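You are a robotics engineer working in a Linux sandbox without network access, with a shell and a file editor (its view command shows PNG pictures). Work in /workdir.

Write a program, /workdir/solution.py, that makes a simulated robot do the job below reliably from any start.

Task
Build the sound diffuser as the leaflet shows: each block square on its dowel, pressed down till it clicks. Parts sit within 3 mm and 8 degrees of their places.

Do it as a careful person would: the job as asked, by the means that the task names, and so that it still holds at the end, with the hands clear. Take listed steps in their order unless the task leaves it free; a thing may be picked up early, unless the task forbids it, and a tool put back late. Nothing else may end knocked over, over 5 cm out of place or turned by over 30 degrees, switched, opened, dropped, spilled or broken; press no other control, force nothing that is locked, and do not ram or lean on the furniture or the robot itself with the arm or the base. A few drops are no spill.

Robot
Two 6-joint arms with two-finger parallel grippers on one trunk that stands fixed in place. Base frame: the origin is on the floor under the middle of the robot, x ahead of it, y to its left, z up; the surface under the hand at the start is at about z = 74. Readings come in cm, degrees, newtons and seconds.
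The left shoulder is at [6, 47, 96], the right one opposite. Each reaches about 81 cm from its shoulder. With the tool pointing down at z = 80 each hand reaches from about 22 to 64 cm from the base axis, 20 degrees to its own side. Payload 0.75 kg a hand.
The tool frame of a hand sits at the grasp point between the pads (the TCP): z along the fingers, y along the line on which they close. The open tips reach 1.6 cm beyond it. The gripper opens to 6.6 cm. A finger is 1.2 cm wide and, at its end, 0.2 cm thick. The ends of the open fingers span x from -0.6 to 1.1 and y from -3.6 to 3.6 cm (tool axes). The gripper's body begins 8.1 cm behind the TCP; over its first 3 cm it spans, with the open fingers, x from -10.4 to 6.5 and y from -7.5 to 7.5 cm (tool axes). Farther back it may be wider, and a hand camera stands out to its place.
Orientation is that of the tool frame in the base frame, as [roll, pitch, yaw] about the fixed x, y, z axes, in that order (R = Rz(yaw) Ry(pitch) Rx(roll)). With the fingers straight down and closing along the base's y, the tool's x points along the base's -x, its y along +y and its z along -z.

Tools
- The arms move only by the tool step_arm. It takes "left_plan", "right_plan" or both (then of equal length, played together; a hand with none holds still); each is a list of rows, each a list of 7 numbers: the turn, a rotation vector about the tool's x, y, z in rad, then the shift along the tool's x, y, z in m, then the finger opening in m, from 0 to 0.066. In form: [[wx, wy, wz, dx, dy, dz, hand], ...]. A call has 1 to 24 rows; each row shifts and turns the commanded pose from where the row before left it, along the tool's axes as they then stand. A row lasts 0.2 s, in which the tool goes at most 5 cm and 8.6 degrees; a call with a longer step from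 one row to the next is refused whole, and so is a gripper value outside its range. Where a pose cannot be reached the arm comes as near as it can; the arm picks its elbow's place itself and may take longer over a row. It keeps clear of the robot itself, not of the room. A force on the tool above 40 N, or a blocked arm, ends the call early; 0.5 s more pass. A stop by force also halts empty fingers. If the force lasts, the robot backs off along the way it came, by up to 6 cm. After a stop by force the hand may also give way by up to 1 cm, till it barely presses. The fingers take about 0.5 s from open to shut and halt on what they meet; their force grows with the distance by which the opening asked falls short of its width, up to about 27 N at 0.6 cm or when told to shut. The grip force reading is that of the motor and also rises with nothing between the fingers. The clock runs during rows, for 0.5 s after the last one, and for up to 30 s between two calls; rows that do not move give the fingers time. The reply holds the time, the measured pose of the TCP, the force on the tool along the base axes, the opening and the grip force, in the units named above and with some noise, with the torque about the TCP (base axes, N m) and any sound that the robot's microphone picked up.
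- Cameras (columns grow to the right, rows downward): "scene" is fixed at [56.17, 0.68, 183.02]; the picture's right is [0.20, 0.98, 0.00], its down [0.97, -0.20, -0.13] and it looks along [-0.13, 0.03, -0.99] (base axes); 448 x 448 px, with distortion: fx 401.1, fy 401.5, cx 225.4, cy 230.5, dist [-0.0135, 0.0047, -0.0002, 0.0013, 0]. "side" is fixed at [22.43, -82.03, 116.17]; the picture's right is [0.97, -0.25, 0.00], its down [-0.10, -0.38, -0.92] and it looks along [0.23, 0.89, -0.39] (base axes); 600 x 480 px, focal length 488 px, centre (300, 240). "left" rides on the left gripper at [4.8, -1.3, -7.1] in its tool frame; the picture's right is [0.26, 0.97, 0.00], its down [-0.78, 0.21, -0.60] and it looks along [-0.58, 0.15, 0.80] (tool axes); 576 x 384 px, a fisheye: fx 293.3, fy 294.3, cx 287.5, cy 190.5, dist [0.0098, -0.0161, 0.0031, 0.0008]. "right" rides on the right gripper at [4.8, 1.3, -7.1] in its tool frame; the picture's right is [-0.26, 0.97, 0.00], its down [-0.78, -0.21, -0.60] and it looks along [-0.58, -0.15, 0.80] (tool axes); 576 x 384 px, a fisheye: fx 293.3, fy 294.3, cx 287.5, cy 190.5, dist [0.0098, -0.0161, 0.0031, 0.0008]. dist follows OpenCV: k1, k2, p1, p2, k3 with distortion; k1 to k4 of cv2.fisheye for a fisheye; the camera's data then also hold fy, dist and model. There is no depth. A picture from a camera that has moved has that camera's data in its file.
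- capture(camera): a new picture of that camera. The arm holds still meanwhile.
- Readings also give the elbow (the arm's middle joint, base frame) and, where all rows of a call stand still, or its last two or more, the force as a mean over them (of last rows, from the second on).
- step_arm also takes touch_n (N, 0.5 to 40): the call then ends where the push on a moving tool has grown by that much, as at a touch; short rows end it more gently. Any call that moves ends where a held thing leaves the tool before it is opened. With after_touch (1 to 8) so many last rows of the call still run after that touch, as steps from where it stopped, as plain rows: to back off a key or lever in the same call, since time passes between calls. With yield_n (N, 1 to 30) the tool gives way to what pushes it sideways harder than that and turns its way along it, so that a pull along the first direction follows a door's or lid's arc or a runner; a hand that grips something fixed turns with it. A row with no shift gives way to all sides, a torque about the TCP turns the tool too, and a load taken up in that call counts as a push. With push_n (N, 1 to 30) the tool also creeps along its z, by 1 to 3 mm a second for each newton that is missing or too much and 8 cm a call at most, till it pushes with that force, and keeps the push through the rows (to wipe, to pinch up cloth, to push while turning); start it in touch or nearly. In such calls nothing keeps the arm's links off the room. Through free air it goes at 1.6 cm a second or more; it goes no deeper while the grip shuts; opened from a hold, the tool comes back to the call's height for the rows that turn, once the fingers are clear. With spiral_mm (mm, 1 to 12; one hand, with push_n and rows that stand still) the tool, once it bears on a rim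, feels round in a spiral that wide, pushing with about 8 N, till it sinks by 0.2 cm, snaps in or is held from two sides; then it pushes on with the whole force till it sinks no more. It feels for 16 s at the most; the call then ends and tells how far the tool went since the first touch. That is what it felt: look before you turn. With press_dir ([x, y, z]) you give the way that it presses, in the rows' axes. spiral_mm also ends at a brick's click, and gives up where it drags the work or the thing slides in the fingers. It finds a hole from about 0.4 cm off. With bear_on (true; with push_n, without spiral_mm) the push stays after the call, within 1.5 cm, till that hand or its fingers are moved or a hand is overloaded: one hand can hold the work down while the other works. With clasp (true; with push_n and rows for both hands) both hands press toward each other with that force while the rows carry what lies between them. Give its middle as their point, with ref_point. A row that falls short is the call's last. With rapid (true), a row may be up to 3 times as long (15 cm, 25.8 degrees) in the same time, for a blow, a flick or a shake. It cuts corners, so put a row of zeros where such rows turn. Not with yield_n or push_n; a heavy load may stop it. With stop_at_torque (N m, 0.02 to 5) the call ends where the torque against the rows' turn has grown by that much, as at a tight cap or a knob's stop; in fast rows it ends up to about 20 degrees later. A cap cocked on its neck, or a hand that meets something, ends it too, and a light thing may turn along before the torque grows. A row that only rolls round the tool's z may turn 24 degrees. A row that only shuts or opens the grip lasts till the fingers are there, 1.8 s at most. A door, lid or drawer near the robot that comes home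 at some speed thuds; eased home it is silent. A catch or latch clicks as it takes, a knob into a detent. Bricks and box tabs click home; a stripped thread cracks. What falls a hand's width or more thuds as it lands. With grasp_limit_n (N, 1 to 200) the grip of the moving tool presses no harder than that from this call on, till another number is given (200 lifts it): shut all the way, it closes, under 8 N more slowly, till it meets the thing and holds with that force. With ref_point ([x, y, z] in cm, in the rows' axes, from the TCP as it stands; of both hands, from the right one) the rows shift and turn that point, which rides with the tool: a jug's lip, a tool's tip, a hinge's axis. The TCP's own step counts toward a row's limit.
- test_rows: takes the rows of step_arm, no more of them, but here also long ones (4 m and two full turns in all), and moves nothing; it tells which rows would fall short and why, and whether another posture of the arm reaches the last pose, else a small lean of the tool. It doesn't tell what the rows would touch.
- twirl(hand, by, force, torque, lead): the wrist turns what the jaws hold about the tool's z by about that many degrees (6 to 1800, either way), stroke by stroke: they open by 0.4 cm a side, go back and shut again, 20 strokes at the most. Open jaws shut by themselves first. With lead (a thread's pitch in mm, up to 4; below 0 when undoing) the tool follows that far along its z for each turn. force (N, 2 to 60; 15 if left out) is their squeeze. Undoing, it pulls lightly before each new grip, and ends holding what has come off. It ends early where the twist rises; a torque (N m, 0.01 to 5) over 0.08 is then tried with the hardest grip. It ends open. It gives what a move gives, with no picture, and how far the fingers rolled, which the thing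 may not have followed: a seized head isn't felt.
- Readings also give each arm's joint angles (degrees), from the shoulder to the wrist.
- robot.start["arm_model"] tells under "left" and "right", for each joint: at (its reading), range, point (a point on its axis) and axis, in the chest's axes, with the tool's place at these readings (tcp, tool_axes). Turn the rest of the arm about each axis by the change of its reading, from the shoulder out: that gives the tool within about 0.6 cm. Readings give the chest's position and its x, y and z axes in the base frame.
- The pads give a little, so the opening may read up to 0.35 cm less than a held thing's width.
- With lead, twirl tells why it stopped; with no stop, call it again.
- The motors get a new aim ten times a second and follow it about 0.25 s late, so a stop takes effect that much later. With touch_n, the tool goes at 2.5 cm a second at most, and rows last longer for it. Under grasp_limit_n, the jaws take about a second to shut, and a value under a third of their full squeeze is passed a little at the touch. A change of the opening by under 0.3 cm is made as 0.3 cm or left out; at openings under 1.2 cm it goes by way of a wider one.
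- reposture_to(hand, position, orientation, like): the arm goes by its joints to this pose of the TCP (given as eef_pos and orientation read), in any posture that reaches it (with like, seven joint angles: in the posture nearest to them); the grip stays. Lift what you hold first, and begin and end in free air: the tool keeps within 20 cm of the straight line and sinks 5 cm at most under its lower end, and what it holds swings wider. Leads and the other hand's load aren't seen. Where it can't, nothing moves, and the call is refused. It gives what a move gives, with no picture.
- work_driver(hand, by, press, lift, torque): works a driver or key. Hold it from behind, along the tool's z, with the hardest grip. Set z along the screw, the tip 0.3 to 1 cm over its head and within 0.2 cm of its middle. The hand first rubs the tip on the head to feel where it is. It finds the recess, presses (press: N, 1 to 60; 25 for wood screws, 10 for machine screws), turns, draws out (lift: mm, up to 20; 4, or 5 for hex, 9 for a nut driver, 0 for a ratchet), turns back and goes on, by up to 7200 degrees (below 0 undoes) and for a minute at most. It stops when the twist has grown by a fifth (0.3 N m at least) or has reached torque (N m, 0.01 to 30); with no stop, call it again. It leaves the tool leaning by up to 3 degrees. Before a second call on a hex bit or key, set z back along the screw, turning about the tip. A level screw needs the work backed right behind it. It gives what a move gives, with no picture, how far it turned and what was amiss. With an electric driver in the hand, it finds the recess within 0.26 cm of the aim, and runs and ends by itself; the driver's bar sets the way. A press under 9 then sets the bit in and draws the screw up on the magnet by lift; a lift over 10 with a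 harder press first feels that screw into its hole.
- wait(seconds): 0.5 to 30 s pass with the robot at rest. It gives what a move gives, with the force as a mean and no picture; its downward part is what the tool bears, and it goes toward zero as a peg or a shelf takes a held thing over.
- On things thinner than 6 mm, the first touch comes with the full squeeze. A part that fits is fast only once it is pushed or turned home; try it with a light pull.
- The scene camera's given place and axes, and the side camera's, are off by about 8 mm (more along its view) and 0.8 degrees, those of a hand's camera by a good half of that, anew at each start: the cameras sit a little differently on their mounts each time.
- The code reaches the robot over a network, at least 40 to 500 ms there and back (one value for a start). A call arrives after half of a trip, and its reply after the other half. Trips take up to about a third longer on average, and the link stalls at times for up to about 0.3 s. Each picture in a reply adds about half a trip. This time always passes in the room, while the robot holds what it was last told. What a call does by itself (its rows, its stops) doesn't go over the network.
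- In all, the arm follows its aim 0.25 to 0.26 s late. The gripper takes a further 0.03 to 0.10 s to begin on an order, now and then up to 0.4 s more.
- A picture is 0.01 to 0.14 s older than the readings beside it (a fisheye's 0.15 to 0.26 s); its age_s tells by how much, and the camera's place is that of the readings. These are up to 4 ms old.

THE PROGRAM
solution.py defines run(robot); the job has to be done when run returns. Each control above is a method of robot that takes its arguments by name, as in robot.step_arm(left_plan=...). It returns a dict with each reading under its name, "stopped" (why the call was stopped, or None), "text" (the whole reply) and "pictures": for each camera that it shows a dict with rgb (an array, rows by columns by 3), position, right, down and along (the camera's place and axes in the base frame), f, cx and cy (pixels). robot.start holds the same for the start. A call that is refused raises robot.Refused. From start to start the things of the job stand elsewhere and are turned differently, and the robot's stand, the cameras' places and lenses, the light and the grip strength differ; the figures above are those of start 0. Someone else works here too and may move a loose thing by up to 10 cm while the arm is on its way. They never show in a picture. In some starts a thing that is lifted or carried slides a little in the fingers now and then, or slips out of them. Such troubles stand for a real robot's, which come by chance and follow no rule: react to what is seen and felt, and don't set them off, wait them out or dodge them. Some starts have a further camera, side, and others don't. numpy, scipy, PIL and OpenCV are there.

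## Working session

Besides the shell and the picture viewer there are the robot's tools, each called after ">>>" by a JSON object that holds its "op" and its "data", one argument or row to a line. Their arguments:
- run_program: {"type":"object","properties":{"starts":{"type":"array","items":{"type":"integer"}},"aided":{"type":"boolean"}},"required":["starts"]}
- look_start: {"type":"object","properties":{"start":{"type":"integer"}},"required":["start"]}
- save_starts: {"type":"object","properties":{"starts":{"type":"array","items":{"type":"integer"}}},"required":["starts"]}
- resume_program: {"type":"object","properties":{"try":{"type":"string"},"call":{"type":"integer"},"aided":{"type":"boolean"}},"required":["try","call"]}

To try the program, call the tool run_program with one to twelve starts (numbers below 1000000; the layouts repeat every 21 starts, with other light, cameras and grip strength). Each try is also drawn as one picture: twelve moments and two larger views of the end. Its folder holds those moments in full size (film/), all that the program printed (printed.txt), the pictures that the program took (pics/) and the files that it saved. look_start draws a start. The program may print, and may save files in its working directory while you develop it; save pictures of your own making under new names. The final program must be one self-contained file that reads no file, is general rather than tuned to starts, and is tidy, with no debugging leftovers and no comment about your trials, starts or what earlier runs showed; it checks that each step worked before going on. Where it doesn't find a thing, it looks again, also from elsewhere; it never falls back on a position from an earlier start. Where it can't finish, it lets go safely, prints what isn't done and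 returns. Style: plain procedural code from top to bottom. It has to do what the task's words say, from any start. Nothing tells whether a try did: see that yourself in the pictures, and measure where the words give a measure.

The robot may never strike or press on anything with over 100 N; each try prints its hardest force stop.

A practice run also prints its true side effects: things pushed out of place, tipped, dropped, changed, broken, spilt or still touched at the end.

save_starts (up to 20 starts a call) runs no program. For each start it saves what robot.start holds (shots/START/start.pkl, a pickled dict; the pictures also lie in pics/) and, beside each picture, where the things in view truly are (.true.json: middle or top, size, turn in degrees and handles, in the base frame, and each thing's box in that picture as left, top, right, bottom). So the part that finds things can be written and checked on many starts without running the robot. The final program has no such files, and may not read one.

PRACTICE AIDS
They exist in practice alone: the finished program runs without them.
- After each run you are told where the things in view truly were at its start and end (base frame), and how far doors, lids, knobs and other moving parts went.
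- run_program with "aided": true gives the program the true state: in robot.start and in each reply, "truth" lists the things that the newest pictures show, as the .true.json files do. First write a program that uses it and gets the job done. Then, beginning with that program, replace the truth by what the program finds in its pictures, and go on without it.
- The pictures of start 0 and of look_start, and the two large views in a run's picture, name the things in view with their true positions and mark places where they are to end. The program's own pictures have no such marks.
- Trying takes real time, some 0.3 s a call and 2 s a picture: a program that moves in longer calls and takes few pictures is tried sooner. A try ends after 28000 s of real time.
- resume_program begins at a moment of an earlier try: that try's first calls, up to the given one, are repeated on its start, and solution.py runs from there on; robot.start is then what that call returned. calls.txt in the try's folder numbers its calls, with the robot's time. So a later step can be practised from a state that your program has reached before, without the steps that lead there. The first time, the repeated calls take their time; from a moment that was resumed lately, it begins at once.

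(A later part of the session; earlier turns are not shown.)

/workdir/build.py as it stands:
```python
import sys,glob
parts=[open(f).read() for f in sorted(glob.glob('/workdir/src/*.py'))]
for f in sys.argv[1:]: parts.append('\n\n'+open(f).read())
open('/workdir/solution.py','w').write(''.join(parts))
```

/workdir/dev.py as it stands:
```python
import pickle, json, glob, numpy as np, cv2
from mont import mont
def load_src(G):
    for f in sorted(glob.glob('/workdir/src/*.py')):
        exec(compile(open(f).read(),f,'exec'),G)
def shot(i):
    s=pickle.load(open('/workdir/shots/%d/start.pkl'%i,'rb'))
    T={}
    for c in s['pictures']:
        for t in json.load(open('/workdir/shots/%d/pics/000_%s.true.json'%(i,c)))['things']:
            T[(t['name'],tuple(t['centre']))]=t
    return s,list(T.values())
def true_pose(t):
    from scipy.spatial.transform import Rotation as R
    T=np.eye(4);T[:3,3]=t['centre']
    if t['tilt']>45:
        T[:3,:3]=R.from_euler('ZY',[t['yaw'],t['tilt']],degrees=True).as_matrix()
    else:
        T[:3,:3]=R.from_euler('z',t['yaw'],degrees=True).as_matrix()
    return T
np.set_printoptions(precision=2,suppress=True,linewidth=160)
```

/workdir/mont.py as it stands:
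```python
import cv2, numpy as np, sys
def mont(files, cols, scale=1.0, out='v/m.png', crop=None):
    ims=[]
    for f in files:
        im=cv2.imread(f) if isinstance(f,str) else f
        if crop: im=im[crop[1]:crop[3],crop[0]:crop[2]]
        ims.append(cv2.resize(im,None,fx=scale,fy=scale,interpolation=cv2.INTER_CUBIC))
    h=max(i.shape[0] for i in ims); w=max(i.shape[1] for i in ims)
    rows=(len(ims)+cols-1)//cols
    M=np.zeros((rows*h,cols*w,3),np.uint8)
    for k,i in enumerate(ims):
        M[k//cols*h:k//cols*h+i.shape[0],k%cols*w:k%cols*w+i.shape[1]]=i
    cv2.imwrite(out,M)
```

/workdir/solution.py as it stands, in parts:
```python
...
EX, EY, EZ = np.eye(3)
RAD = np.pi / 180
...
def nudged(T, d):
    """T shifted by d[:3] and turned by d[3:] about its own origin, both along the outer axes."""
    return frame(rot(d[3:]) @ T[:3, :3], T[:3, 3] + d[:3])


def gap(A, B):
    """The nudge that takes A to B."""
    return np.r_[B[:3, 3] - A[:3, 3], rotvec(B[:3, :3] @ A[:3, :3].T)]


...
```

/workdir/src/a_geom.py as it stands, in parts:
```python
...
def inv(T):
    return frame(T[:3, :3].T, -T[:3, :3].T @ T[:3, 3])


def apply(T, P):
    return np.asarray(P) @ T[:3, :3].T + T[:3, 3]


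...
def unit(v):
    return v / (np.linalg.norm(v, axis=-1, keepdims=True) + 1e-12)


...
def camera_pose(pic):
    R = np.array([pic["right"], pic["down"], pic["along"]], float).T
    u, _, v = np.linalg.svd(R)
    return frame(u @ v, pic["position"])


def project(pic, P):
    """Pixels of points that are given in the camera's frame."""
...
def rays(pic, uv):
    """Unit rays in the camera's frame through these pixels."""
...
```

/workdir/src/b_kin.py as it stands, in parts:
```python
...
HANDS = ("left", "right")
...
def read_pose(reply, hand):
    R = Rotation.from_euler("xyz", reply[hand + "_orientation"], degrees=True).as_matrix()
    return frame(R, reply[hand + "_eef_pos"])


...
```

>>> {"op": "run_program", "data": {
  "starts": [2,8]
}}

```text
start 2: the program ran to its end; ended at 262 s after 121 calls; force stops 0; side effects: none; picture: runs/005_start2/film.png
truly, at the start (base frame, cm): diffuser board middle [49.5, 7.0, 74.6], turned -90.0 degrees; cream diffuser block middle [31.3, 5.2, 75.2], turned -10.0 degrees; cream diffuser block middle [30.7, -14.0, 75.2], turned 176.0 degrees; cream diffuser block middle [50.6, -7.4, 75.2], turned 155.0 degrees; cream diffuser block middle [33.7, -2.5, 75.2], turned -3.0 degrees; orange diffuser block middle [37.1, 35.8, 76.0], turned 161.0 degrees; orange diffuser block middle [33.5, 17.8, 76.0], turned 105.0 degrees; orange diffuser block middle [56.0, 41.8, 76.0], turned -21.0 degrees; orange diffuser block middle [58.7, -13.8, 76.0], turned -21.0 degrees; teal diffuser block middle [59.9, 22.7, 76.0], turned 73.0 degrees; teal diffuser block middle [39.4, -19.6, 76.0], turned 18.0 degrees; teal diffuser block middle [44.7, 41.4, 76.0], turned 83.0 degrees; teal diffuser block middle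 [40.1, -11.3, 76.0], turned -155.0 degrees; brown diffuser block middle [48.1, 25.0, 76.0], turned -39.0 degrees; brown diffuser block middle [62.8, 34.4, 76.0], turned 172.0 degrees; brown diffuser block middle [59.2, -25.7, 76.0], turned 106.0 degrees
truly, at the end (base frame, cm): diffuser board middle [49.5, 7.0, 74.6], turned -90.0 degrees; cream diffuser block middle [31.3, 5.2, 75.2], turned -10.0 degrees; cream diffuser block middle [30.7, -14.0, 75.2], turned 176.0 degrees; cream diffuser block middle [50.6, -7.4, 75.2], turned 155.0 degrees; cream diffuser block middle [33.7, -2.5, 75.2], turned -3.0 degrees; orange diffuser block middle [37.1, 35.8, 76.0], turned 161.0 degrees; orange diffuser block middle [33.5, 17.8, 76.0], turned 105.0 degrees; orange diffuser block middle [56.0, 41.8, 76.0], turned -21.0 degrees; orange diffuser block middle [58.7, -13.8, 76.0], turned -21.0 degrees; teal diffuser block middle [59.9, 22.7, 76.0], turned 73.0 degrees; teal diffuser block middle [39.4, -19.6, 76.0], turned 18.0 degrees; teal diffuser block middle [44.7, 41.4, 76.0], turned 83.0 degrees; teal diffuser block middle [40.1, -11.3, 76.0], turned -155.0 degrees; brown diffuser block middle [48.1, 25.0, 76.0], turned -39.0 degrees; brown diffuser block middle [62.8, 34.4, 76.0], turned 172.0 degrees; brown diffuser block middle [59.2, -25.7, 76.0], turned 106.0 degrees

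start 8: the program ran to its end; ended at 216 s after 121 calls; force stops 0; side effects: none; picture: runs/005_start8/film.png
truly, at the start (base frame, cm): diffuser board middle [51.2, 6.9, 74.6], turned -84.0 degrees; cream diffuser block middle [30.9, 36.5, 75.2], turned 123.0 degrees; cream diffuser block middle [32.5, 3.3, 75.2], turned 5.0 degrees; cream diffuser block middle [35.8, -17.6, 75.2], turned -101.0 degrees; cream diffuser block middle [32.3, 10.4, 75.2], turned -91.0 degrees; orange diffuser block middle [58.2, 28.6, 76.0], turned 16.0 degrees; orange diffuser block middle [48.6, 24.0, 76.5], turned -93.0 degrees; orange diffuser block middle [56.4, 37.3, 76.0], turned -177.0 degrees; orange diffuser block middle [73.8, -19.5, 76.0], turned 53.0 degrees; teal diffuser block middle [35.2, 25.0, 76.0], turned 16.0 degrees; teal diffuser block middle [35.4, -9.5, 76.0], turned 126.0 degrees; teal diffuser block middle [47.6, 32.6, 76.0], turned -34.0 degrees; teal diffuser block middle [48.1, -19.7, 76.0], turned -60.0 degrees; brown diffuser block middle [45.1, 40.5, 76.0], turned -36.0 degrees; brown diffuser block middle [66.4, 43.6, 76.0], turned -141.0 degrees; brown diffuser block middle [50.5, -9.9, 76.0], turned 17.0 degrees
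truly, at the end (base frame, cm): diffuser board middle [51.2, 6.9, 74.6], turned -84.0 degrees; cream diffuser block middle [30.9, 36.5, 75.2], turned 123.0 degrees; cream diffuser block middle [32.5, 3.3, 75.2], turned 5.0 degrees; cream diffuser block middle [35.8, -17.6, 75.2], turned -101.0 degrees; cream diffuser block middle [32.3, 10.4, 75.2], turned -91.0 degrees; orange diffuser block middle [58.2, 28.6, 76.0], turned 16.0 degrees; orange diffuser block middle [48.6, 24.0, 76.5], turned -93.0 degrees; orange diffuser block middle [56.4, 37.3, 76.0], turned -177.0 degrees; orange diffuser block middle [73.8, -19.5, 76.0], turned 53.0 degrees; teal diffuser block middle [35.2, 25.0, 76.0], turned 16.0 degrees; teal diffuser block middle [35.4, -9.5, 76.0], turned 126.0 degrees; teal diffuser block middle [47.6, 32.6, 76.0], turned -34.0 degrees; teal diffuser block middle [48.1, -19.7, 76.0], turned -60.0 degrees; brown diffuser block middle [45.1, 40.5, 76.0], turned -36.0 degrees; brown diffuser block middle [66.4, 43.6, 76.0], turned -141.0 degrees; brown diffuser block middle [50.5, -9.9, 76.0], turned 17.0 degrees
```

```bash
cd /workdir; cat > t1.py <<'E'
from dev import *
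d='runs/004_start2/pics/'
ims=[]
for x in ['061_left','070_left']:
    im=cv2.imread(d+x+'.png');im=(255*(im/255.)**0.5).astype(np.uint8)
    im=cv2.resize(im,None,fx=2.6,fy=2.6,interpolation=cv2.INTER_CUBIC)
    for u in range(0,576,50):
        for v in range(0,384,50):
            cv2.circle(im,(int((u+.5)*2.6),int((v+.5)*2.6)),2,(0,0,255),-1)
    ims.append(im[int(80*2.6):])
mont(ims,1,1,'v/a.png')
E
python3 t1.py
```

```text
(no output)
```

View /workdir/v/a.png

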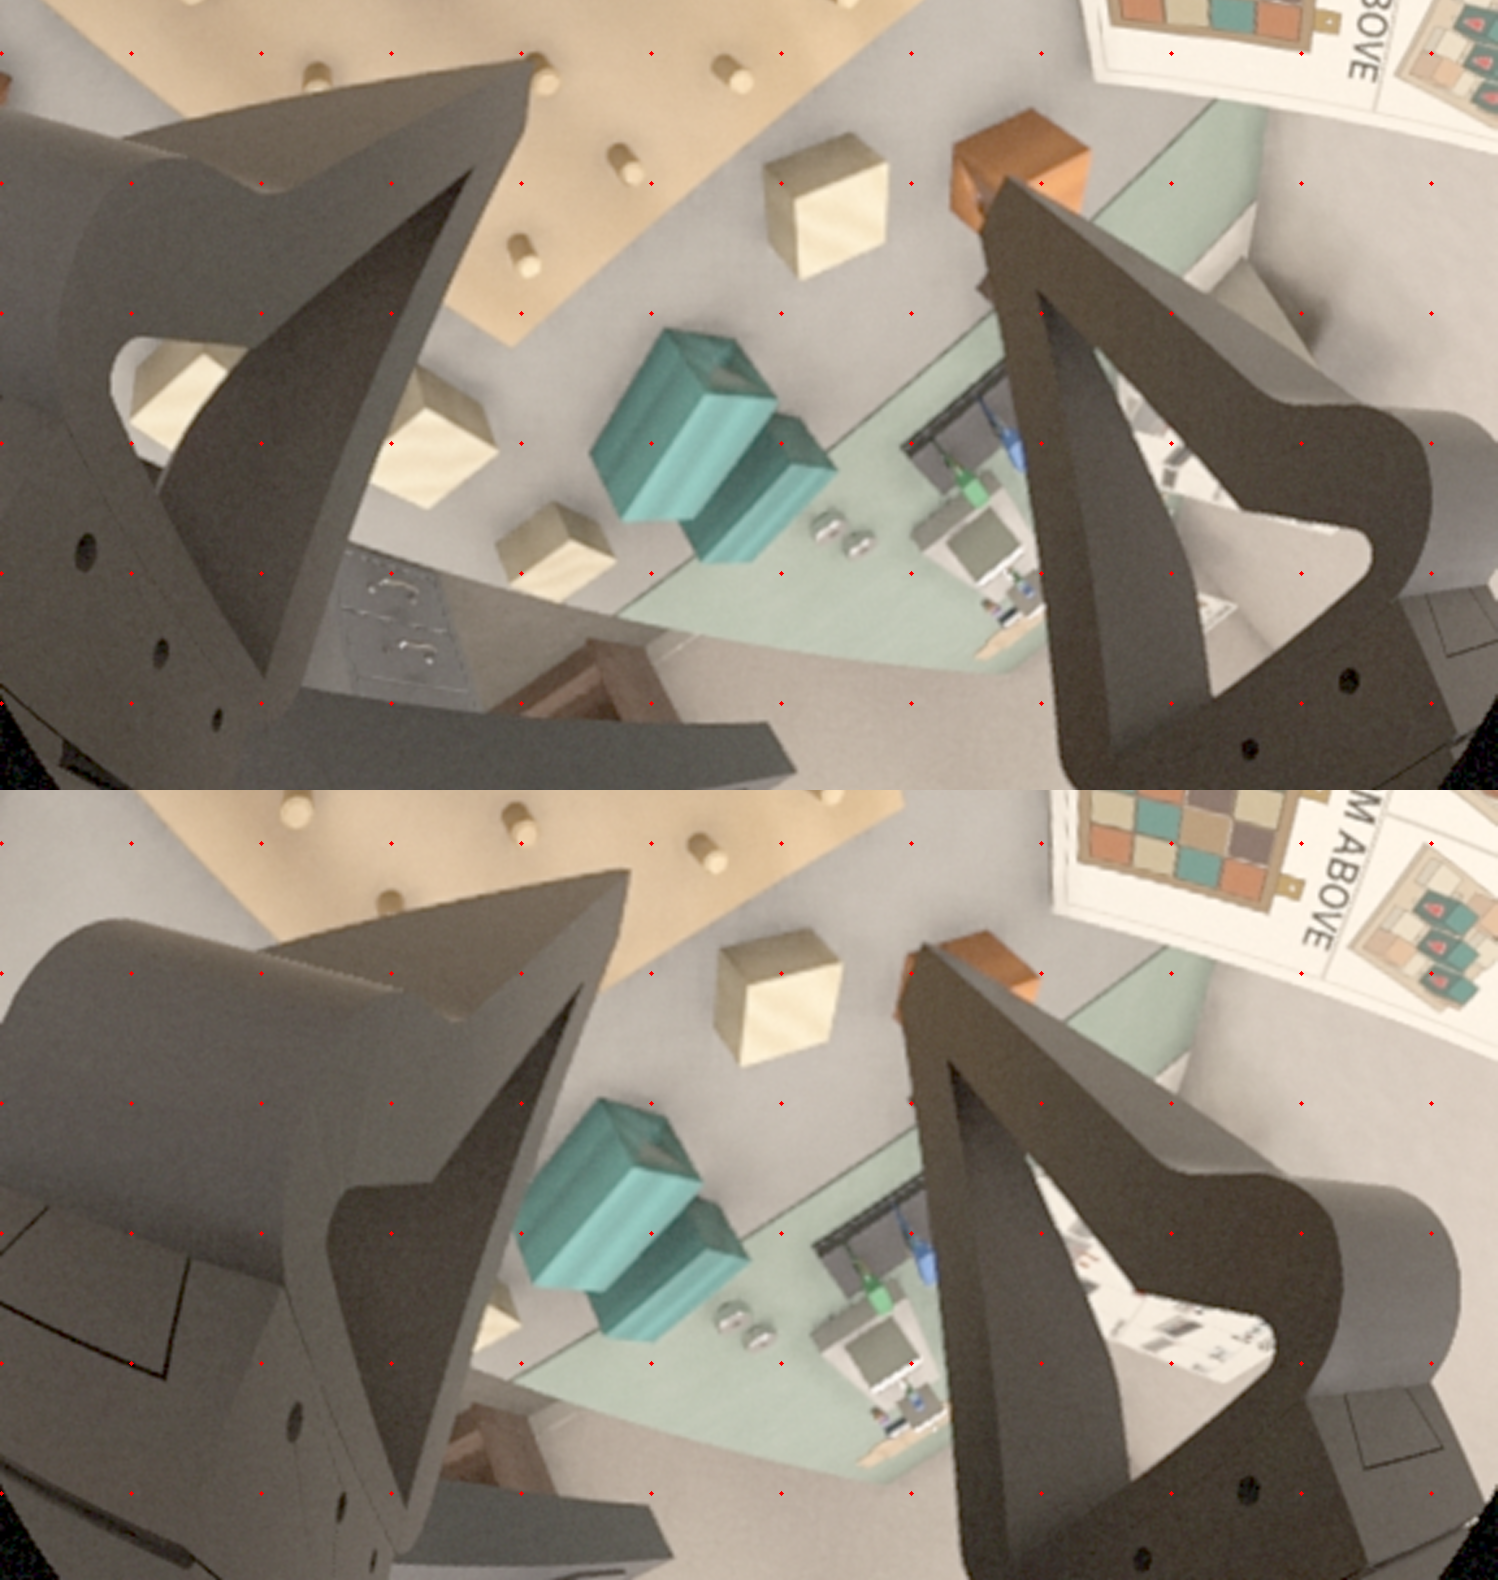

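```bash
cd /workdir; cat > t1.py <<'E'
from dev import *
load_src(globals())
# mean mount
for h in HANDS:
    M=np.array([inv(read_pose(shot(i)[0],h))@camera_pose(shot(i)[0]['pictures'][h]) for i in range(20)])
    print(h,M.mean(0).round(4).tolist(),M.std(0)[:3].max(1))
    if h=='left': ML=M.mean(0)
pic=json.load(open('runs/004_start2/pics/061_left.json'))
def ray(u,v,off): return ML[:3,:3]@rays(pic,np.array([u/2.6-.5,(v-off)/2.6+80-.5]))
from scipy.optimize import least_squares
pts={'tipnear':[(1005,176),(925,944),(531,59),(628,871)],'tipfar':[(981,227),(903,995),(524,130),(620,930)],'knee':[(1275,403),(1170,1168),(275,193),(460,1018)],'vtip':[(1040,292),(950,1060),(473,168),(583,983)],'hole':[(1349,681),(1249,1490),(86,551),(294,1420)],'hole2':[(1249,749),(1143,1559),(161,653),(341,1507)],'heel':[(1397,598),(1308,1394),(62,410),(283,1283)]}
Y=[3.3,2.0,-3.3,-2.0];off=[0,790,0,790]
def res(x):
    o=ML[:3,3]+x[:3];r=[x[:3]*[.01,0,.01]]
    for k,(n,P) in enumerate(pts.items()):
        X=x[3+3*k:6+3*k]
        for j in range(4):
            p=np.array([X[0],Y[j]+np.sign(Y[j])*X[1],X[2]])
            r.append((unit(p-o)-ray(*P[j],off[j]))*293)
    return np.concatenate(r)
s=least_squares(res,np.zeros(3+3*len(pts)));print(s.x[:3],np.sqrt(np.mean(s.fun**2)))
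for k,n in enumerate(pts):print(n,s.x[3+3*k:6+3*k])
o=ML[:3,3]+s.x[:3]
for n,(u,v) in dict(farbot=(1062,770),bump1=(1370,405),bump2=(1420,445),bump3=(1430,510)).items():
    d=ray(u,v,0);print(n,o+d*(3.3-o[1])/d[1])
E
python3 t1.py; python3 - <<'E'
import sys;sys.path.insert(0,'/workdir')
from dev import *
mont([cv2.imread('/workdir/shots/%d/pics/000_side.png'%i) for i in (1,3,4,6,7,9)],3,1.0,'/workdir/v/a.png')
E
```

```text
left [[0.2559, -0.7756, -0.5771, 4.8073], [0.9667, 0.2053, 0.1526, -1.2704], [0.0001, -0.5969, 0.8023, -7.0122], [0.0, 0.0, 0.0, 1.0]] [0.05 0.03 0.04]
right [[-0.2561, -0.7755, -0.577, 4.8046], [0.9666, -0.2055, -0.1529, 1.2771], [-0.0, -0.5969, 0.8023, -6.9988], [0.0, 0.0, 0.0, 1.0]] [0.03 0.03 0.02]
[ 0.01 -0.22  0.01] 0.7384731605037734
tipnear [0.88 0.13 2.54]
tipfar [0.02 0.07 2.38]
knee [ 2.07  0.61 -3.21]
vtip [0.34 0.24 0.42]
hole [ 1.42  0.76 -5.64]
hole2 [ 0.26  0.73 -5.65]
heel [ 2.12  0.78 -5.33]
farbot [-1.44  3.3  -5.  ]
bump1 [ 3.03  3.3  -4.34]
bump2 [ 3.17  3.3  -4.86]
bump3 [ 2.99  3.3  -5.24]
```

View /workdir/v/a.png

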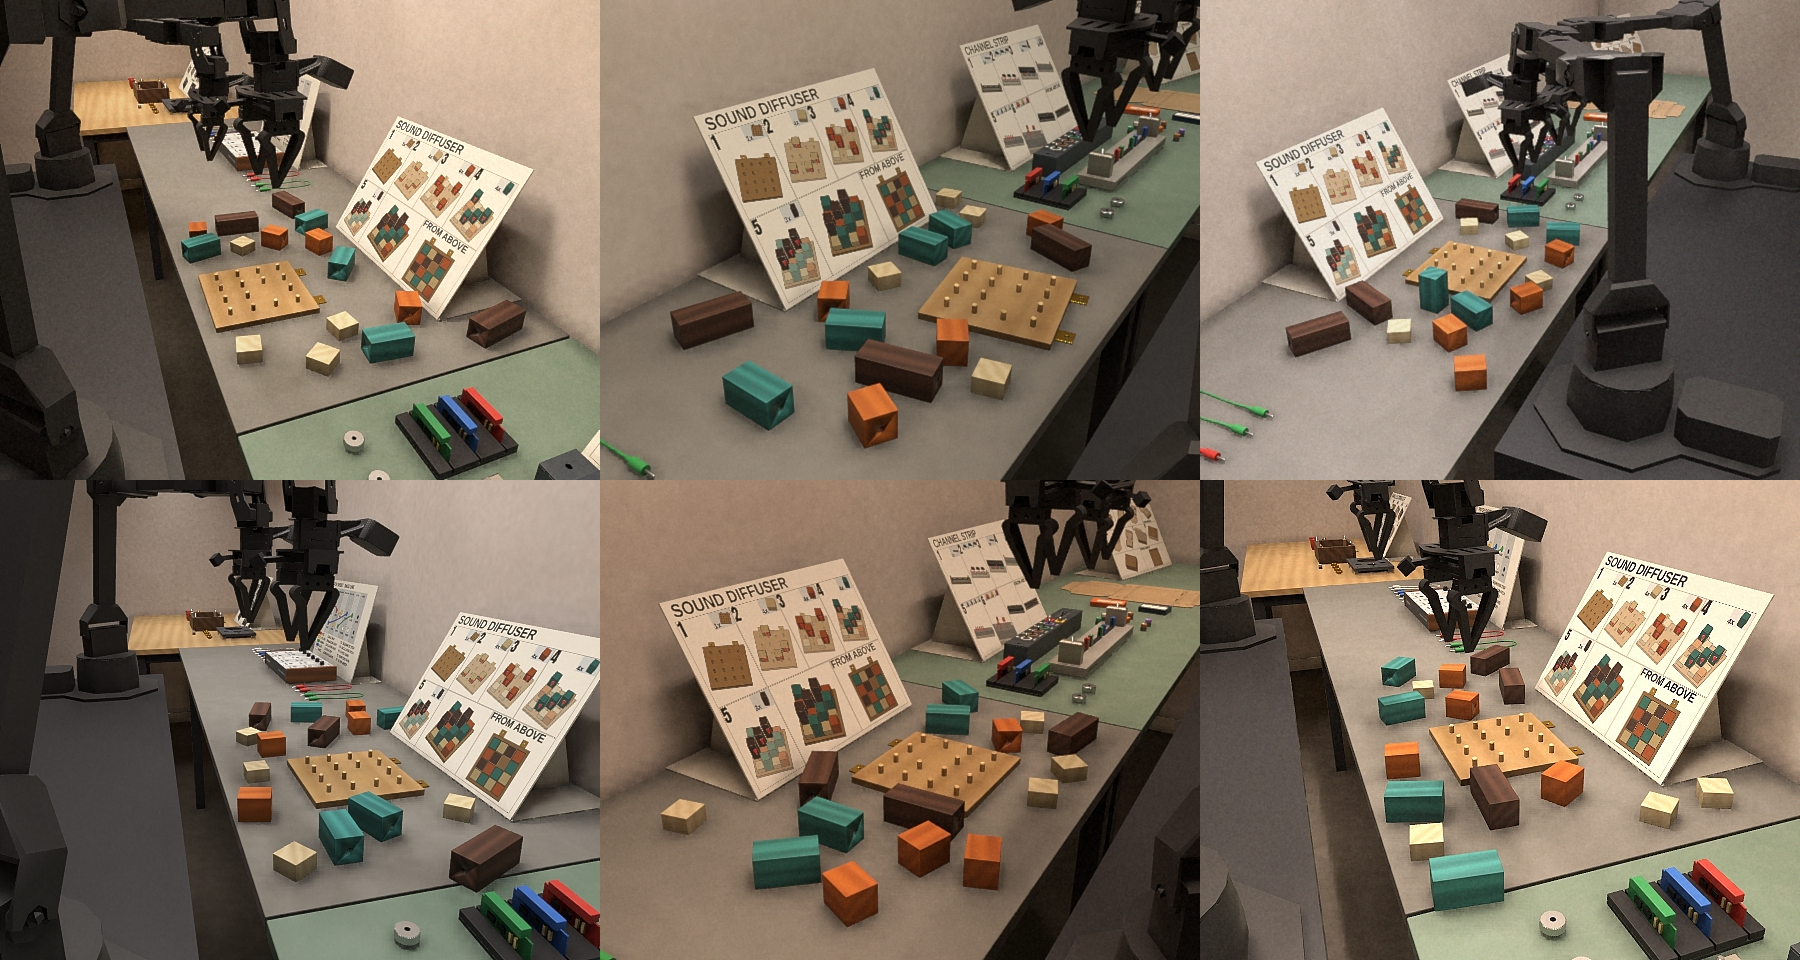

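```bash
cd /workdir; cat > t1.py <<'E'
from dev import *
load_src(globals())
out={}
for h in HANDS:
    tips=[];acc=[]
    for i in range(20):
        s,_=shot(i);p=s['pictures'][h];M=inv(read_pose(s,h))@camera_pose(p)
        g=p['rgb'].max(-1)
        m=(cv2.GaussianBlur(g,(0,0),.8)<60).astype(np.uint8);m=cv2.morphologyEx(m,cv2.MORPH_OPEN,np.ones((2,2),np.uint8))
        acc.append(m)
        t=[]
        for sy in(-1,1):
            uv=project(p,apply(inv(M),[.7,3.35*sy,1.6]))
            n,lab=cv2.connectedComponents(m);v,u=np.nonzero(m)
            b=project(p,apply(inv(M),[.5,3.5*sy,-5.5])).astype(int)
            k=(np.hypot(u-uv[0],v-uv[1])<28)
            up=unit(project(p,apply(inv(M),[.9,3.35*sy,2.6]))-uv)
            if not k.any(): t.append([0,0]);continue
            j=np.argmax(u[k]*up[0]+v[k]*up[1]);t.append([u[k][j],v[k][j]])
        tips.append(np.ravel(t))
    tips=np.array(tips);print(h,tips.T,sep='\n');med=np.median(tips,0).reshape(2,2)
    for sy,uv in zip((-1,1),med):
        d=M[:3,:3]@rays(p,uv);o=np.array([4.8,1.275*np.sign(M[1,3]),-7.0]);print(o+d*(1.6-o[2])/d[2])
E
python3 t1.py
```

```text
left
[[210 187 203 189 184 199 173 192 193 199 194 182 204 193 197 182 178 176 186 192]
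 [116 124 105 109 114 121 104 111 123 122 118  98 109 104 118 116 107 105 111 135]
 [385 380 388 398 382 405 382 395 373 385 389 359 383 373 379 387 403 402 387 375]
 [160 134 150 160 161 173 141 160 167 168 136 150 153 148 161 164 141 153 159 179]]
[ 0.83 -3.4   1.6 ]
[0.81 3.32 1.6 ]
right
[[203 204 185 190 185 184 204 204 188 198 185 192 185 200 203 203 178 187 179 199]
 [137 138 163 164 169 154 139 148 150 151 154 135 162 136 136 137 152 145 165 134]
 [369 383 389 374 379 397 399 393 381 389 394 399 377 381 383 379 372 394 389 389]
 [109 103 117 118 123 100 124 121 103 106 102 111 119 117 115 113 111  95 114 109]]
[ 1.18 -3.11  1.6 ]
[0.84 3.5  1.6 ]
```

```bash
cd /workdir
cat > src/c_model.py <<'E'


# ---------------------------------------------------------------- the things of the job

SIDE = 4.0
LENGTH = {"cream": 2.5, "orange": 5.0, "teal": 7.5, "brown": 10.0}
BOARD_SIDE, BOARD_THICK, PITCH = 19.0, 1.2, 4.25
DOWEL_RADIUS, DOWEL_HEIGHT = 0.4, 1.4
TABLE = 74.0

# The leaflet's view from above, hangers at the top; its steps go from the lowest blocks to the tallest.
PLAN = (("teal", "cream", "brown", "orange"),
        ("orange", "brown", None, "teal"),
        ("brown", "orange", "teal", "cream"),
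        ("cream", "teal", "cream", "orange"))
CELLS = [(r, c) for r in range(4) for c in range(4) if PLAN[r][c]]

# One finger as two convex pieces: tool x, distance outward from its pad, tool z.
FINGER = (np.array([[0.85, 0, 1.6], [-0.05, 0, 1.6], [0.85, 0.25, 1.6], [2.1, 0.55, -3.3], [2.1, 2.4, -3.3],
                    [-1.5, 0.5, -5.3], [-1.5, 2.5, -5.3], [2.1, 2.6, -5.3]]),
          np.array([[2.1, 0.55, -3.3], [2.1, 2.6, -3.3], [3.0, 0.65, -4.0], [3.0, 2.7, -4.0], [3.2, 0.7, -4.9],
                    [3.2, 2.8, -4.9], [2.4, 0.7, -7.0], [2.4, 3.5, -7.0], [-1.5, 0.5, -5.3], [-1.7, 0.5, -7.5],
                    [-1.7, 3.5, -7.5]]))
TIP = np.array([0.85, 0.05, 1.6])


def make_block(kind, T):
    """A block's frame sits at its middle, with z from its hole to its top."""
    return {"kind": kind, "T": T, "half": np.array([SIDE, SIDE, LENGTH[kind]]) / 2}


def make_board(T):
    """The board's frame sits at the middle of its plate, with x toward the hangers."""
    return {"kind": "board", "T": T, "half": np.array([BOARD_SIDE, BOARD_SIDE, BOARD_THICK]) / 2}


def dowel_foot(cell):
    return np.array([(1.5 - cell[0]) * PITCH, (1.5 - cell[1]) * PITCH, BOARD_THICK / 2])


def on_finger(points, side, opening):
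    return (points + [0, opening / 2, 0]) * [1, side, 1]


def cast(origin, dirs, bodies):
    """Distance along each ray to the first body or the table, and that body's index (-1: none)."""
    with np.errstate(divide="ignore", invalid="ignore"):
        best = np.where(dirs[:, 2] < -1e-3, (TABLE - origin[2]) / dirs[:, 2], 1e4) + 0.3
        index = np.full(len(dirs), -1)
        for i, b in enumerate(bodies):
            R = b["T"][:3, :3]
            o, d = (origin - b["T"][:3, 3]) @ R, dirs @ R
            t1, t2 = (-b["half"] - o) / d, (b["half"] - o) / d
            near, far = np.minimum(t1, t2).max(1), np.maximum(t1, t2).min(1)
            hit = (near < far) & (near > 0) & (near < best)
            best[hit], index[hit] = near[hit], i
    return np.where(index < 0, best - 0.3, best), index
E
cat > src/d_vision.py <<'E'


# ---------------------------------------------------------------- pictures: colours

KINDS = ("other", "board", "cream", "orange", "teal", "brown")

# Lightness, redness and blueness (logarithms, against the table's grey): kind, share, mean, spread.
COLOURS = (
    ("other", 1.0, (0.0, 0.0, 0.0), (0.30, 0.035, 0.04)),
    ("other", 0.3, (0.12, -0.15, -0.08), (0.25, 0.05, 0.04)),
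    ("other", 0.5, (-1.1, 0.0, 0.0), (0.5, 0.05, 0.06)),
    ("other", 0.2, (0.45, 0.0, -0.02), (0.2, 0.03, 0.04)),
    ("other", 0.05, (-0.2, 0.0, -0.1), (0.8, 0.4, 0.4)),
    ("board", 1.0, (0.2, 0.19, -0.28), (0.22, 0.06, 0.11)),
    ("board", 0.3, (-0.5, 0.24, -0.38), (0.35, 0.07, 0.13)),
    ("cream", 0.7, (0.48, 0.04, -0.15), (0.15, 0.035, 0.05)),
    ("cream", 0.4, (-0.1, 0.07, -0.24), (0.3, 0.035, 0.07)),
    ("orange", 1.0, (-0.05, 0.50, -0.42), (0.22, 0.11, 0.14)),
    ("orange", 0.7, (-0.7, 0.66, -0.55), (0.4, 0.16, 0.2)),
    ("teal", 1.0, (0.1, -0.52, 0.02), (0.25, 0.14, 0.05)),
    ("teal", 0.7, (-0.55, -0.7, 0.0), (0.4, 0.25, 0.07)),
    ("brown", 1.0, (-0.45, 0.2, -0.06), (0.22, 0.055, 0.05)),
    ("brown", 0.7, (-1.1, 0.27, -0.11), (0.35, 0.08, 0.08)),
)


def tones(rgb):
    v = np.log(rgb.astype(np.float32) + 6)
    return np.stack([v[..., 1], v[..., 0] - v[..., 1], v[..., 2] - v[..., 1]], -1)


def table_tone(pic, cam):
    """The grey of the table top: the commonest dull colour where the table must be."""
    h, w = pic["rgb"].shape[:2]
    uv = np.stack(np.meshgrid(np.arange(2, w, 4), np.arange(2, h, 4)), -1).reshape(-1, 2)
    d = rays(pic, uv.astype(float)) @ cam[:3, :3].T
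    P = cam[:3, 3] + d * ((TABLE - cam[2, 3]) / np.minimum(d[:, 2:], -1e-3))
    c = tones(cv2.blur(pic["rgb"], (3, 3)))[uv[:, 1], uv[:, 0]]
    dull = (c[:, 0] > 4.2) & (abs(c[:, 1] - 0.06) < 0.14) & (abs(c[:, 2] + 0.1) < 0.2)
    inside = dull & (abs(P[:, 0] - 44) < 17) & (abs(P[:, 1] - 12) < 36)
    c = c[inside] if inside.sum() > 50 else c[dull]
    some = c[::max(1, len(c) // 300)]
    close = (np.abs(some[:, None] - c[None]) < (0.25, 0.025, 0.03)).all(-1)
    return np.median(c[close[close.sum(1).argmax()]], 0)


def kind_maps(pic, grey):
    """For each pixel, how likely it shows each of KINDS."""
    t = tones(cv2.GaussianBlur(pic["rgb"].astype(np.float32), (0, 0), 0.7)) - np.float32(grey)
    p = np.full(t.shape[:2] + (len(KINDS),), 1e-6, np.float32)
    for kind, share, mean, spread in COLOURS:
        z = (t - np.float32(mean)) / np.float32(spread)
        z = np.einsum("ijk,ijk->ij", z, z)
        p[..., KINDS.index(kind)] += np.float32(share / np.prod(spread)) / (1 + z / 8) ** 5.5
    return p / p.sum(-1, keepdims=True)


def finger_mask(pic, mount, opening):
    mask = np.zeros(pic["rgb"].shape[:2], np.uint8)
    share = np.linspace(0, 1, 5)[:, None, None, None]
    for side in (-1, 1):
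        for piece in FINGER:
            P = on_finger(piece, side, opening)
            P = (P[:, None] * share + P[None] * (1 - share)).reshape(-1, 3)
            cv2.fillConvexPoly(mask, cv2.convexHull(np.int32(project(pic, apply(inv(mount), P)).round())), 1)
    v, u = np.indices(mask.shape)
    mask[np.hypot(u - pic["cx"], v - pic["cy"]) > 1.04 * pic["f"]] = 1
    return cv2.dilate(mask, np.ones((5, 5), np.uint8))


def make_view(pic, rig, mount, grey, opening=None):
    """A picture with the pose of what carries the camera (rig) and the camera's place on it (mount)."""
    mask = np.zeros(pic["rgb"].shape[:2], np.uint8) if opening is None else finger_mask(pic, mount, opening)
    soft = np.sqrt(cv2.GaussianBlur(pic["rgb"].astype(np.float32), (0, 0), 0.6) + 4)
    return {"pic": pic, "rig": rig, "mount": mount, "mask": mask, "soft": soft, "kinds": kind_maps(pic, grey)}


def pixels(view, P):
    return project(view["pic"], apply(inv(view["rig"] @ view["mount"]), P))


def in_sight(view, uv, margin=2):
    h, w = view["mask"].shape
    ok = (uv[..., 0] >= margin) & (uv[..., 0] < w - 1 - margin) & (uv[..., 1] >= margin) & (uv[..., 1] < h - 1 - margin)
    u, v = np.clip(uv[..., 0] + 0.5, 0, w - 1).astype(int), np.clip(uv[..., 1] + 0.5, 0, h - 1).astype(int)
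    return ok & (view["mask"][v, u] == 0)


def sample(image, uv):
    flat = uv.reshape(-1, 2).astype(np.float32)
    n = len(flat)
    grid = np.zeros((n // 512 + 1, 512, 2), np.float32)
    grid.reshape(-1, 2)[:n] = flat
    layers = image.reshape(image.shape[:2] + (-1,))
    out = [cv2.remap(np.ascontiguousarray(layers[..., i:i + 3]), grid, None, cv2.INTER_LINEAR,
                     borderMode=cv2.BORDER_REPLICATE).reshape(grid.shape[0] * 512, -1)[:n]
           for i in range(0, layers.shape[2], 3)]
    return np.concatenate(out, 1).reshape(uv.shape[:-1] + image.shape[2:])


def trace(view, uv, bodies):
    """What the model shows at these pixels: the points hit and their bodies."""
    cam = view["rig"] @ view["mount"]
    d = rays(view["pic"], uv) @ cam[:3, :3].T
    t, index = cast(cam[:3, 3], d, bodies)
    return cam[:3, 3] + d * t[:, None], index


def kind_numbers(bodies):
    return np.array([KINDS.index(b["kind"]) if b["kind"] in KINDS else 0 for b in bodies] + [0])


# ---------------------------------------------------------------- pictures: fitting the model's edges

def box_edges(view, body, spacing):
    """Points along a box's edges that face the camera: place, direction, outward direction, whether outline."""
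    eye = apply(inv(body["T"]), (view["rig"] @ view["mount"])[:3, 3])
    half, out = body["half"], []
    for a in range(3):
        i, j = (a + 1) % 3, (a + 2) % 3
        for si in (-1, 1):
            for sj in (-1, 1):
                lean = np.array([si * eye[i] - half[i], sj * eye[j] - half[j]])
                if lean.max() <= 0:
                    continue
                mid = np.zeros(3)
                mid[i], mid[j] = si * half[i], sj * half[j]
                scale = view["pic"]["f"] / np.linalg.norm(eye - mid)
                thin = lean / np.linalg.norm(eye - mid) * 2 * half[[j, i]] * scale
                if thin.min() > 0 and thin.min() < 3:
                    continue
                n = int(np.clip(2 * half[a] * scale / spacing, 2, 40))
                P = mid + np.outer((np.arange(n) + 0.5) / n * 1.8 - 0.9, np.eye(3)[a] * half[a])
                outward = np.sign(mid)
                out.append(np.c_[P, np.tile(np.r_[np.eye(3)[a], outward, lean.min() <= 0], (n, 1))])
    return np.concatenate(out) if out else np.zeros((0, 10))


def dowel_edges(view, board):
    eye = apply(inv(board["T"]), (view["rig"] @ view["mount"])[:3, 3])
    out = []
    for cell in CELLS:
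        foot = dowel_foot(cell)
        if view["pic"]["f"] * DOWEL_RADIUS / np.linalg.norm(eye - foot) < 2.5:
            continue
        toward = np.arctan2(*(eye - foot)[1::-1])
        for a in toward + np.arange(8) * np.pi / 4:
            n = np.array([np.cos(a), np.sin(a), 0])
            out.append(np.r_[foot + DOWEL_RADIUS * n + DOWEL_HEIGHT * EZ, np.cross(EZ, n), n, 2])
        if np.hypot(*(eye - foot)[:2]) > 0.45 * eye[2]:
            for a in (toward - np.pi / 2, toward + np.pi / 2):
                n = np.array([np.cos(a), np.sin(a), 0])
                out += [np.r_[foot + DOWEL_RADIUS * n + z * DOWEL_HEIGHT * EZ, EZ, n, 3] for z in (0.35, 0.7)]
    return np.array(out).reshape(-1, 10)


def visible_edges(view, bodies, chosen, spacing):
    """The chosen bodies' edge points that nothing hides, with the kinds expected on their two sides."""
    cam = view["rig"] @ view["mount"]
    local, owner = [np.zeros((0, 10))], []
    for i in chosen:
        e = box_edges(view, bodies[i], spacing)
        if bodies[i]["kind"] == "board":
            e = np.r_[e, dowel_edges(view, bodies[i])]
        local.append(e)
        owner += [i] * len(e)
    local, owner = np.concatenate(local), np.array(owner, int)
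    T = np.array([b["T"] for b in bodies])[owner]
    P = np.einsum("nij,nj->ni", T[:, :3, :3], local[:, :3]) + T[:, :3, 3]
    uv = pixels(view, P)
    keep = in_sight(view, uv, 3) & ((P - cam[:3, 3]) @ cam[:3, 2] > 1)
    local, owner, T, P, uv = local[keep], owner[keep], T[keep], P[keep], uv[keep]
    along = unit(pixels(view, P + 0.01 * np.einsum("nij,nj->ni", T[:, :3, :3], local[:, 3:6])) - uv)
    normal = along[:, ::-1] * [1, -1]
    outward = pixels(view, P + 0.01 * np.einsum("nij,nj->ni", T[:, :3, :3], local[:, 6:9])) - uv
    normal *= np.where((outward * normal).sum(1) < 0, -1, 1)[:, None]
    distance = np.linalg.norm(P - cam[:3, 3], axis=1)
    keep = np.ones(len(P), bool)
    behind = []
    for step in (-2.5, 0.0, 2.5):
        Q, index = trace(view, uv + step * normal, bodies)
        nearer = np.linalg.norm(Q - cam[:3, 3], axis=1) < distance - 0.25
        keep &= ~(nearer & (index != owner) & (index >= 0)) & in_sight(view, uv + step * normal)
        behind.append(index)
    kinds = kind_numbers(bodies)
    edges = {"local": local[:, :3], "type": local[:, 9], "owner": owner, "uv": uv, "normal": normal,
             "inside": kinds[owner], "outside": kinds[behind[2]], "clear": (behind[2] < 0) | (behind[2] == owner)}
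    return {k: v[keep] for k, v in edges.items()}


def edge_strengths(view, edges, reach):
    """How much each place along an edge point's normal looks like that edge."""
    steps = np.arange(-reach - 3, reach + 4)
    line = edges["uv"][:, None] + steps[None, :, None] * edges["normal"][:, None]
    side = edges["normal"][:, None, ::-1] * [1, -1] * np.where(edges["type"] < 2, 1.3, 0.5)[:, None, None]
    colour = sample(view["soft"], np.stack([line - side, line, line + side])).mean(0)
    change = colour[:, 4:-2] - colour[:, 2:-4]
    light = change.mean(-1)
    strength = np.sqrt(light ** 2 + 6 * ((change - light[..., None]) ** 2).mean(-1))
    kinds = sample(view["kinds"], line)
    own = np.take_along_axis(kinds, edges["inside"][:, None, None], 2)[..., 0]
    inner, outer = np.maximum(own[:, :-6], own[:, 1:-5]), np.minimum(own[:, 6:], own[:, 5:-1])
    outline = ((edges["type"] == 1) & (edges["outside"] != edges["inside"]))[:, None]
    likely = np.where(outline, (0.1 + inner) * (1.1 - outer), (0.1 + inner) * (0.1 + np.maximum(own[:, 6:], own[:, 5:-1])))
    likely = np.where((edges["type"] == 3)[:, None] & (light < 0), 0, likely)
    seen = in_sight(view, line)
    return strength, likely * (seen[:, :-6] & seen[:, 3:-3] & seen[:, 6:])


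def find_edges(view, edges, reach):
    """The offset of the best picture edge along each normal, and a weight for it."""
    strength, likely = edge_strengths(view, edges, reach + 1)
    peak = (strength[:, 1:-1] >= strength[:, :-2]) & (strength[:, 1:-1] > strength[:, 2:])
    steps = np.arange(-reach, reach + 1)
    quality = peak * likely[:, 1:-1] * strength[:, 1:-1] ** 2 / (strength[:, 1:-1] ** 2 + 0.5 ** 2)
    k = (quality * np.sqrt(strength[:, 1:-1]) * np.exp(-(steps / reach) ** 2)).argmax(1)
    n = np.arange(len(k))
    a, b, c = strength[n, k], strength[n, k + 1], strength[n, k + 2]
    return steps[k] + np.clip(0.5 * (a - c) / np.minimum(a - 2 * b + c, -1e-6), -0.5, 0.5), np.minimum(quality[n, k], 1)


def spread(shift, turn):
    """Covariance of a pose from its spreads (cm and degrees; one number or three each)."""
    return np.diag(np.r_[np.ones(3) * shift, np.ones(3) * turn * RAD] ** 2 + 1e-10)


def fit(view, bodies, rig_cov, free, chosen=None, held=None, reaches=(10, 7, 5, 3, 2, 2), start=None):
    """Move the rig and the free bodies (index: covariance) till the model's edges lie on the picture's.

    A held body rides with the rig. Returns the covariances afterward, and for each body how many
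    of its edge points were in sight and how many were found."""
    chosen = [i for i, b in enumerate(bodies) if b["kind"] in KINDS] if chosen is None else chosen
    order = list(free)
    prior = np.zeros((6 + 6 * len(order),) * 2)
    for k, cov in enumerate([rig_cov] + [free[i] for i in order]):
        prior[6 * k:6 * k + 6, 6 * k:6 * k + 6] = np.linalg.inv(cov)
    rig0, poses0 = view["rig"], [b["T"] for b in bodies]
    x = np.zeros(len(prior))
    if start is not None:
        x[:6] = gap(rig0, start)
    slot = np.full(len(bodies), -1)
    slot[order] = np.arange(len(order))

    def settle():
        view["rig"] = nudged(rig0, x[:6])
        for i, b in enumerate(bodies):
            b["T"] = nudged(poses0[i], x[6 + 6 * slot[i]:12 + 6 * slot[i]]) if slot[i] >= 0 else poses0[i]
            if i == held:
                b["T"] = view["rig"] @ inv(rig0) @ b["T"]

    settle()
    H = prior
    for reach in reaches:
        edges = visible_edges(view, bodies, chosen, 6)
        owner, normal = edges["owner"], edges["normal"]
        if len(owner) == 0:
            return np.linalg.inv(prior), np.zeros((len(bodies), 2))
        offset, weight = find_edges(view, edges, reach)
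        goal = edges["uv"] + offset[:, None] * normal
        weight *= np.where(edges["type"] == 0, 0.5, 1.0)
        for _ in range(3):
            T = np.array([b["T"] for b in bodies])[owner]
            P = np.einsum("nij,nj->ni", T[:, :3, :3], edges["local"]) + T[:, :3, 3]
            uv = pixels(view, P)
            miss = ((goal - uv) * normal).sum(1)
            g = np.stack([((pixels(view, P + 1e-3 * e) - uv) * normal).sum(1) / 1e-3 for e in np.eye(3)], 1)
            J = np.zeros((len(P), len(x)))
            J[:, :6] = -np.c_[g, np.cross(P - view["rig"][:3, 3], g)] * (owner != held)[:, None]
            own = np.c_[g, np.cross(P - T[:, :3, 3], g)]
            for k, i in enumerate(order):
                J[owner == i, 6 + 6 * k:12 + 6 * k] = own[owner == i]
            noise = max(0.9, reach / 3)
            w = weight / (1 + (miss / (0.3 * reach)) ** 2) / noise ** 2
            H = prior + J.T @ (J * w[:, None])
            x += np.linalg.solve(H, J.T @ (w * miss) - prior @ x)
            settle()
    good = (abs(miss) < 1.2) & (weight > 0.1)
    view["edges"] = (uv, goal, good)
    return np.linalg.inv(H), np.stack([np.bincount(owner, None, len(bodies)), np.bincount(owner, good, len(bodies))], 1)


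def rough_rig(view, bodies, cov, held=None, rounds=5):
    """The rig's pose at which the model's colours best cover the picture's, by a shrinking random search."""
    rng = np.random.default_rng(0)
    h, w = view["mask"].shape
    uv = np.stack(np.meshgrid(np.arange(4, w, 8), np.arange(4, h, 8)), -1).reshape(-1, 2).astype(float)
    rig0, best = view["rig"], np.zeros(6)
    root, info = np.linalg.cholesky(cov), np.linalg.inv(cov)
    others = [b for i, b in enumerate(bodies) if i != held]
    blind = view["mask"].astype(np.float32)
    if held is not None:
        hidden = (trace(view, uv, bodies)[1] == held).reshape(h // 8, -1).astype(np.float32)
        blind = np.maximum(blind, cv2.dilate(cv2.resize(hidden, (w, h)), np.ones((7, 7))))
    gain = np.log((view["kinds"] + 0.1) / (view["kinds"][..., :1] + 0.1)) * (1 - blind[..., None])
    for k in range(rounds):
        moved = dict(view, rig=nudged(rig0, best))
        P, index = trace(moved, uv, others)
        kind = kind_numbers(others)[index]
        P, kind = P[kind > 0], kind[kind > 0]
        if len(P) < 5:
            break
        share = np.where(kind == 1, 0.4, 1.0)
        smooth = cv2.blur(gain, (1 + 2 * max(0, 4 - k),) * 2)
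        tries = best + np.r_[np.zeros((1, 6)), rng.normal(size=(120, 6)) @ root.T * 0.55 ** k]
        cams = np.array([inv(nudged(rig0, d) @ view["mount"]) for d in tries])
        at = project(view["pic"], P @ cams[:, :3, :3].transpose(0, 2, 1) + cams[:, None, :3, 3]).round().astype(int)
        value = smooth[at[..., 1].clip(0, h - 1), at[..., 0].clip(0, w - 1), kind] @ share
        best = tries[np.argmax(value - 2 * np.einsum("ni,ij,nj->n", tries, info, tries))]
    return nudged(rig0, best)
E
cat >> dev.py <<'E'
def draw(view,scale=2,G=None):
    im=cv2.resize(view['pic']['rgb'][...,::-1],None,fx=scale,fy=scale,interpolation=cv2.INTER_CUBIC)
    c,_=cv2.findContours(view['mask'],cv2.RETR_LIST,cv2.CHAIN_APPROX_NONE)
    for k in c: cv2.polylines(im,[np.int32((k+.5)*scale)],True,(255,120,0),1)
    if 'edges' in view:
        for uv,g,ok in zip(*view['edges']):
            cv2.circle(im,tuple(np.int32(((uv+.5)*scale-.5)*16)),16,(0,255,0) if ok else (0,0,255),-1,cv2.LINE_AA,4)
    return im
KC=np.array([[60,60,60],[0,140,200],[200,255,255],[0,60,255],[200,200,0],[200,0,160]])
def kinds_img(view): return (view['kinds']@KC).astype(np.uint8)
def truth_bodies(T,G):
    B=[]
    for t in T:
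        k=t['name'].split()[0]
        if k=='diffuser':
            R=G['rz'](np.radians(t['yaw']+90.));B.insert(0,G['make_board'](G['frame'](R,np.array(t['centre'])+R@[G.get('BOFF',0),0,0])))
        else:
            P=true_pose(t)
            if k=='cream' and abs(P[2,3]-75.2)<.11: P[2,3]=75.25
            B.append(G['make_block'](k,P))
    return B
E
cat > t1.py <<'E'
from dev import *
import time
load_src(globals())
D=pickle.load(open('runs/005_start2/log.pkl','rb'));s=D['start']
_,T=shot(2)
ims=[]
for l in D['log'][1:53:9]:
    h=l['h'];p=l['pic'];rig=read_pose(l['r'],h)
    mount=inv(read_pose(s,h))@camera_pose(s['pictures'][h])
    grey=table_tone(s['pictures'][h],camera_pose(s['pictures'][h]))
    t=time.time()
    v=make_view(p,rig,mount,grey,6.6);B=truth_bodies(T,globals());t1=time.time()
    cov=spread(.8,4)
    r0=rough_rig(v,B,cov);t2=time.time()
    C,sup=fit(v,B,cov,{0:spread((1,1,0),(0,0,2))},start=r0);t3=time.time()
    g=gap(rig,v['rig']);g0=gap(rig,r0)
    print(h,g[:3],g[3:]/RAD,g0[:3],g0[3:]/RAD,B[0]['T'][:3,3],sup.sum(0),'%.2f %.2f %.2f'%(t1-t,t2-t1,t3-t2))
    ims.append(draw(v,1.6))
mont(ims,2,1,'v/a.png')
E
python3 t1.py
```

```text
left [0.43 0.02 0.05] [ 1.68 -0.65 -1.42] [ 0.5  -0.05  0.04] [ 1.99 -0.5  -1.4 ] [48.31  7.77 74.6 ] [335. 296.] 0.08 0.11 0.13
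left [-0.37  0.16  0.25] [ 1.02 -1.19 -1.33] [-0.03 -0.37  0.28] [ 2.71  0.38 -1.81] [49.11  7.   74.6 ] [473. 318.] 0.07 0.11 0.12
left [ 0.18 -0.53  0.62] [ 1.29 -1.5  -1.68] [ 0.28 -0.36  0.75] [ 0.77 -1.15 -1.63] [48.42  6.87 74.6 ] [511. 438.] 0.07 0.08 0.14
right [ 0.05  0.59 -0.22] [-1.07 -2.45  0.61] [-0.49  0.49  0.25] [-0.85 -5.22  0.52] [48.31  7.08 74.6 ] [478. 415.] 0.06 0.09 0.12
right [ 0.22  0.18 -0.51] [-1.3  -2.23  0.55] [-0.27  0.47 -0.34] [-2.24 -3.43 -0.24] [48.28  7.07 74.6 ] [648. 603.] 0.07 0.08 0.14
right [ 0.12  0.47 -0.16] [-1.3  -2.44  1.15] [-0.45  0.66  0.19] [-2.31 -4.31  0.77] [48.33  7.11 74.6 ] [510. 456.] 0.07 0.08 0.13
```

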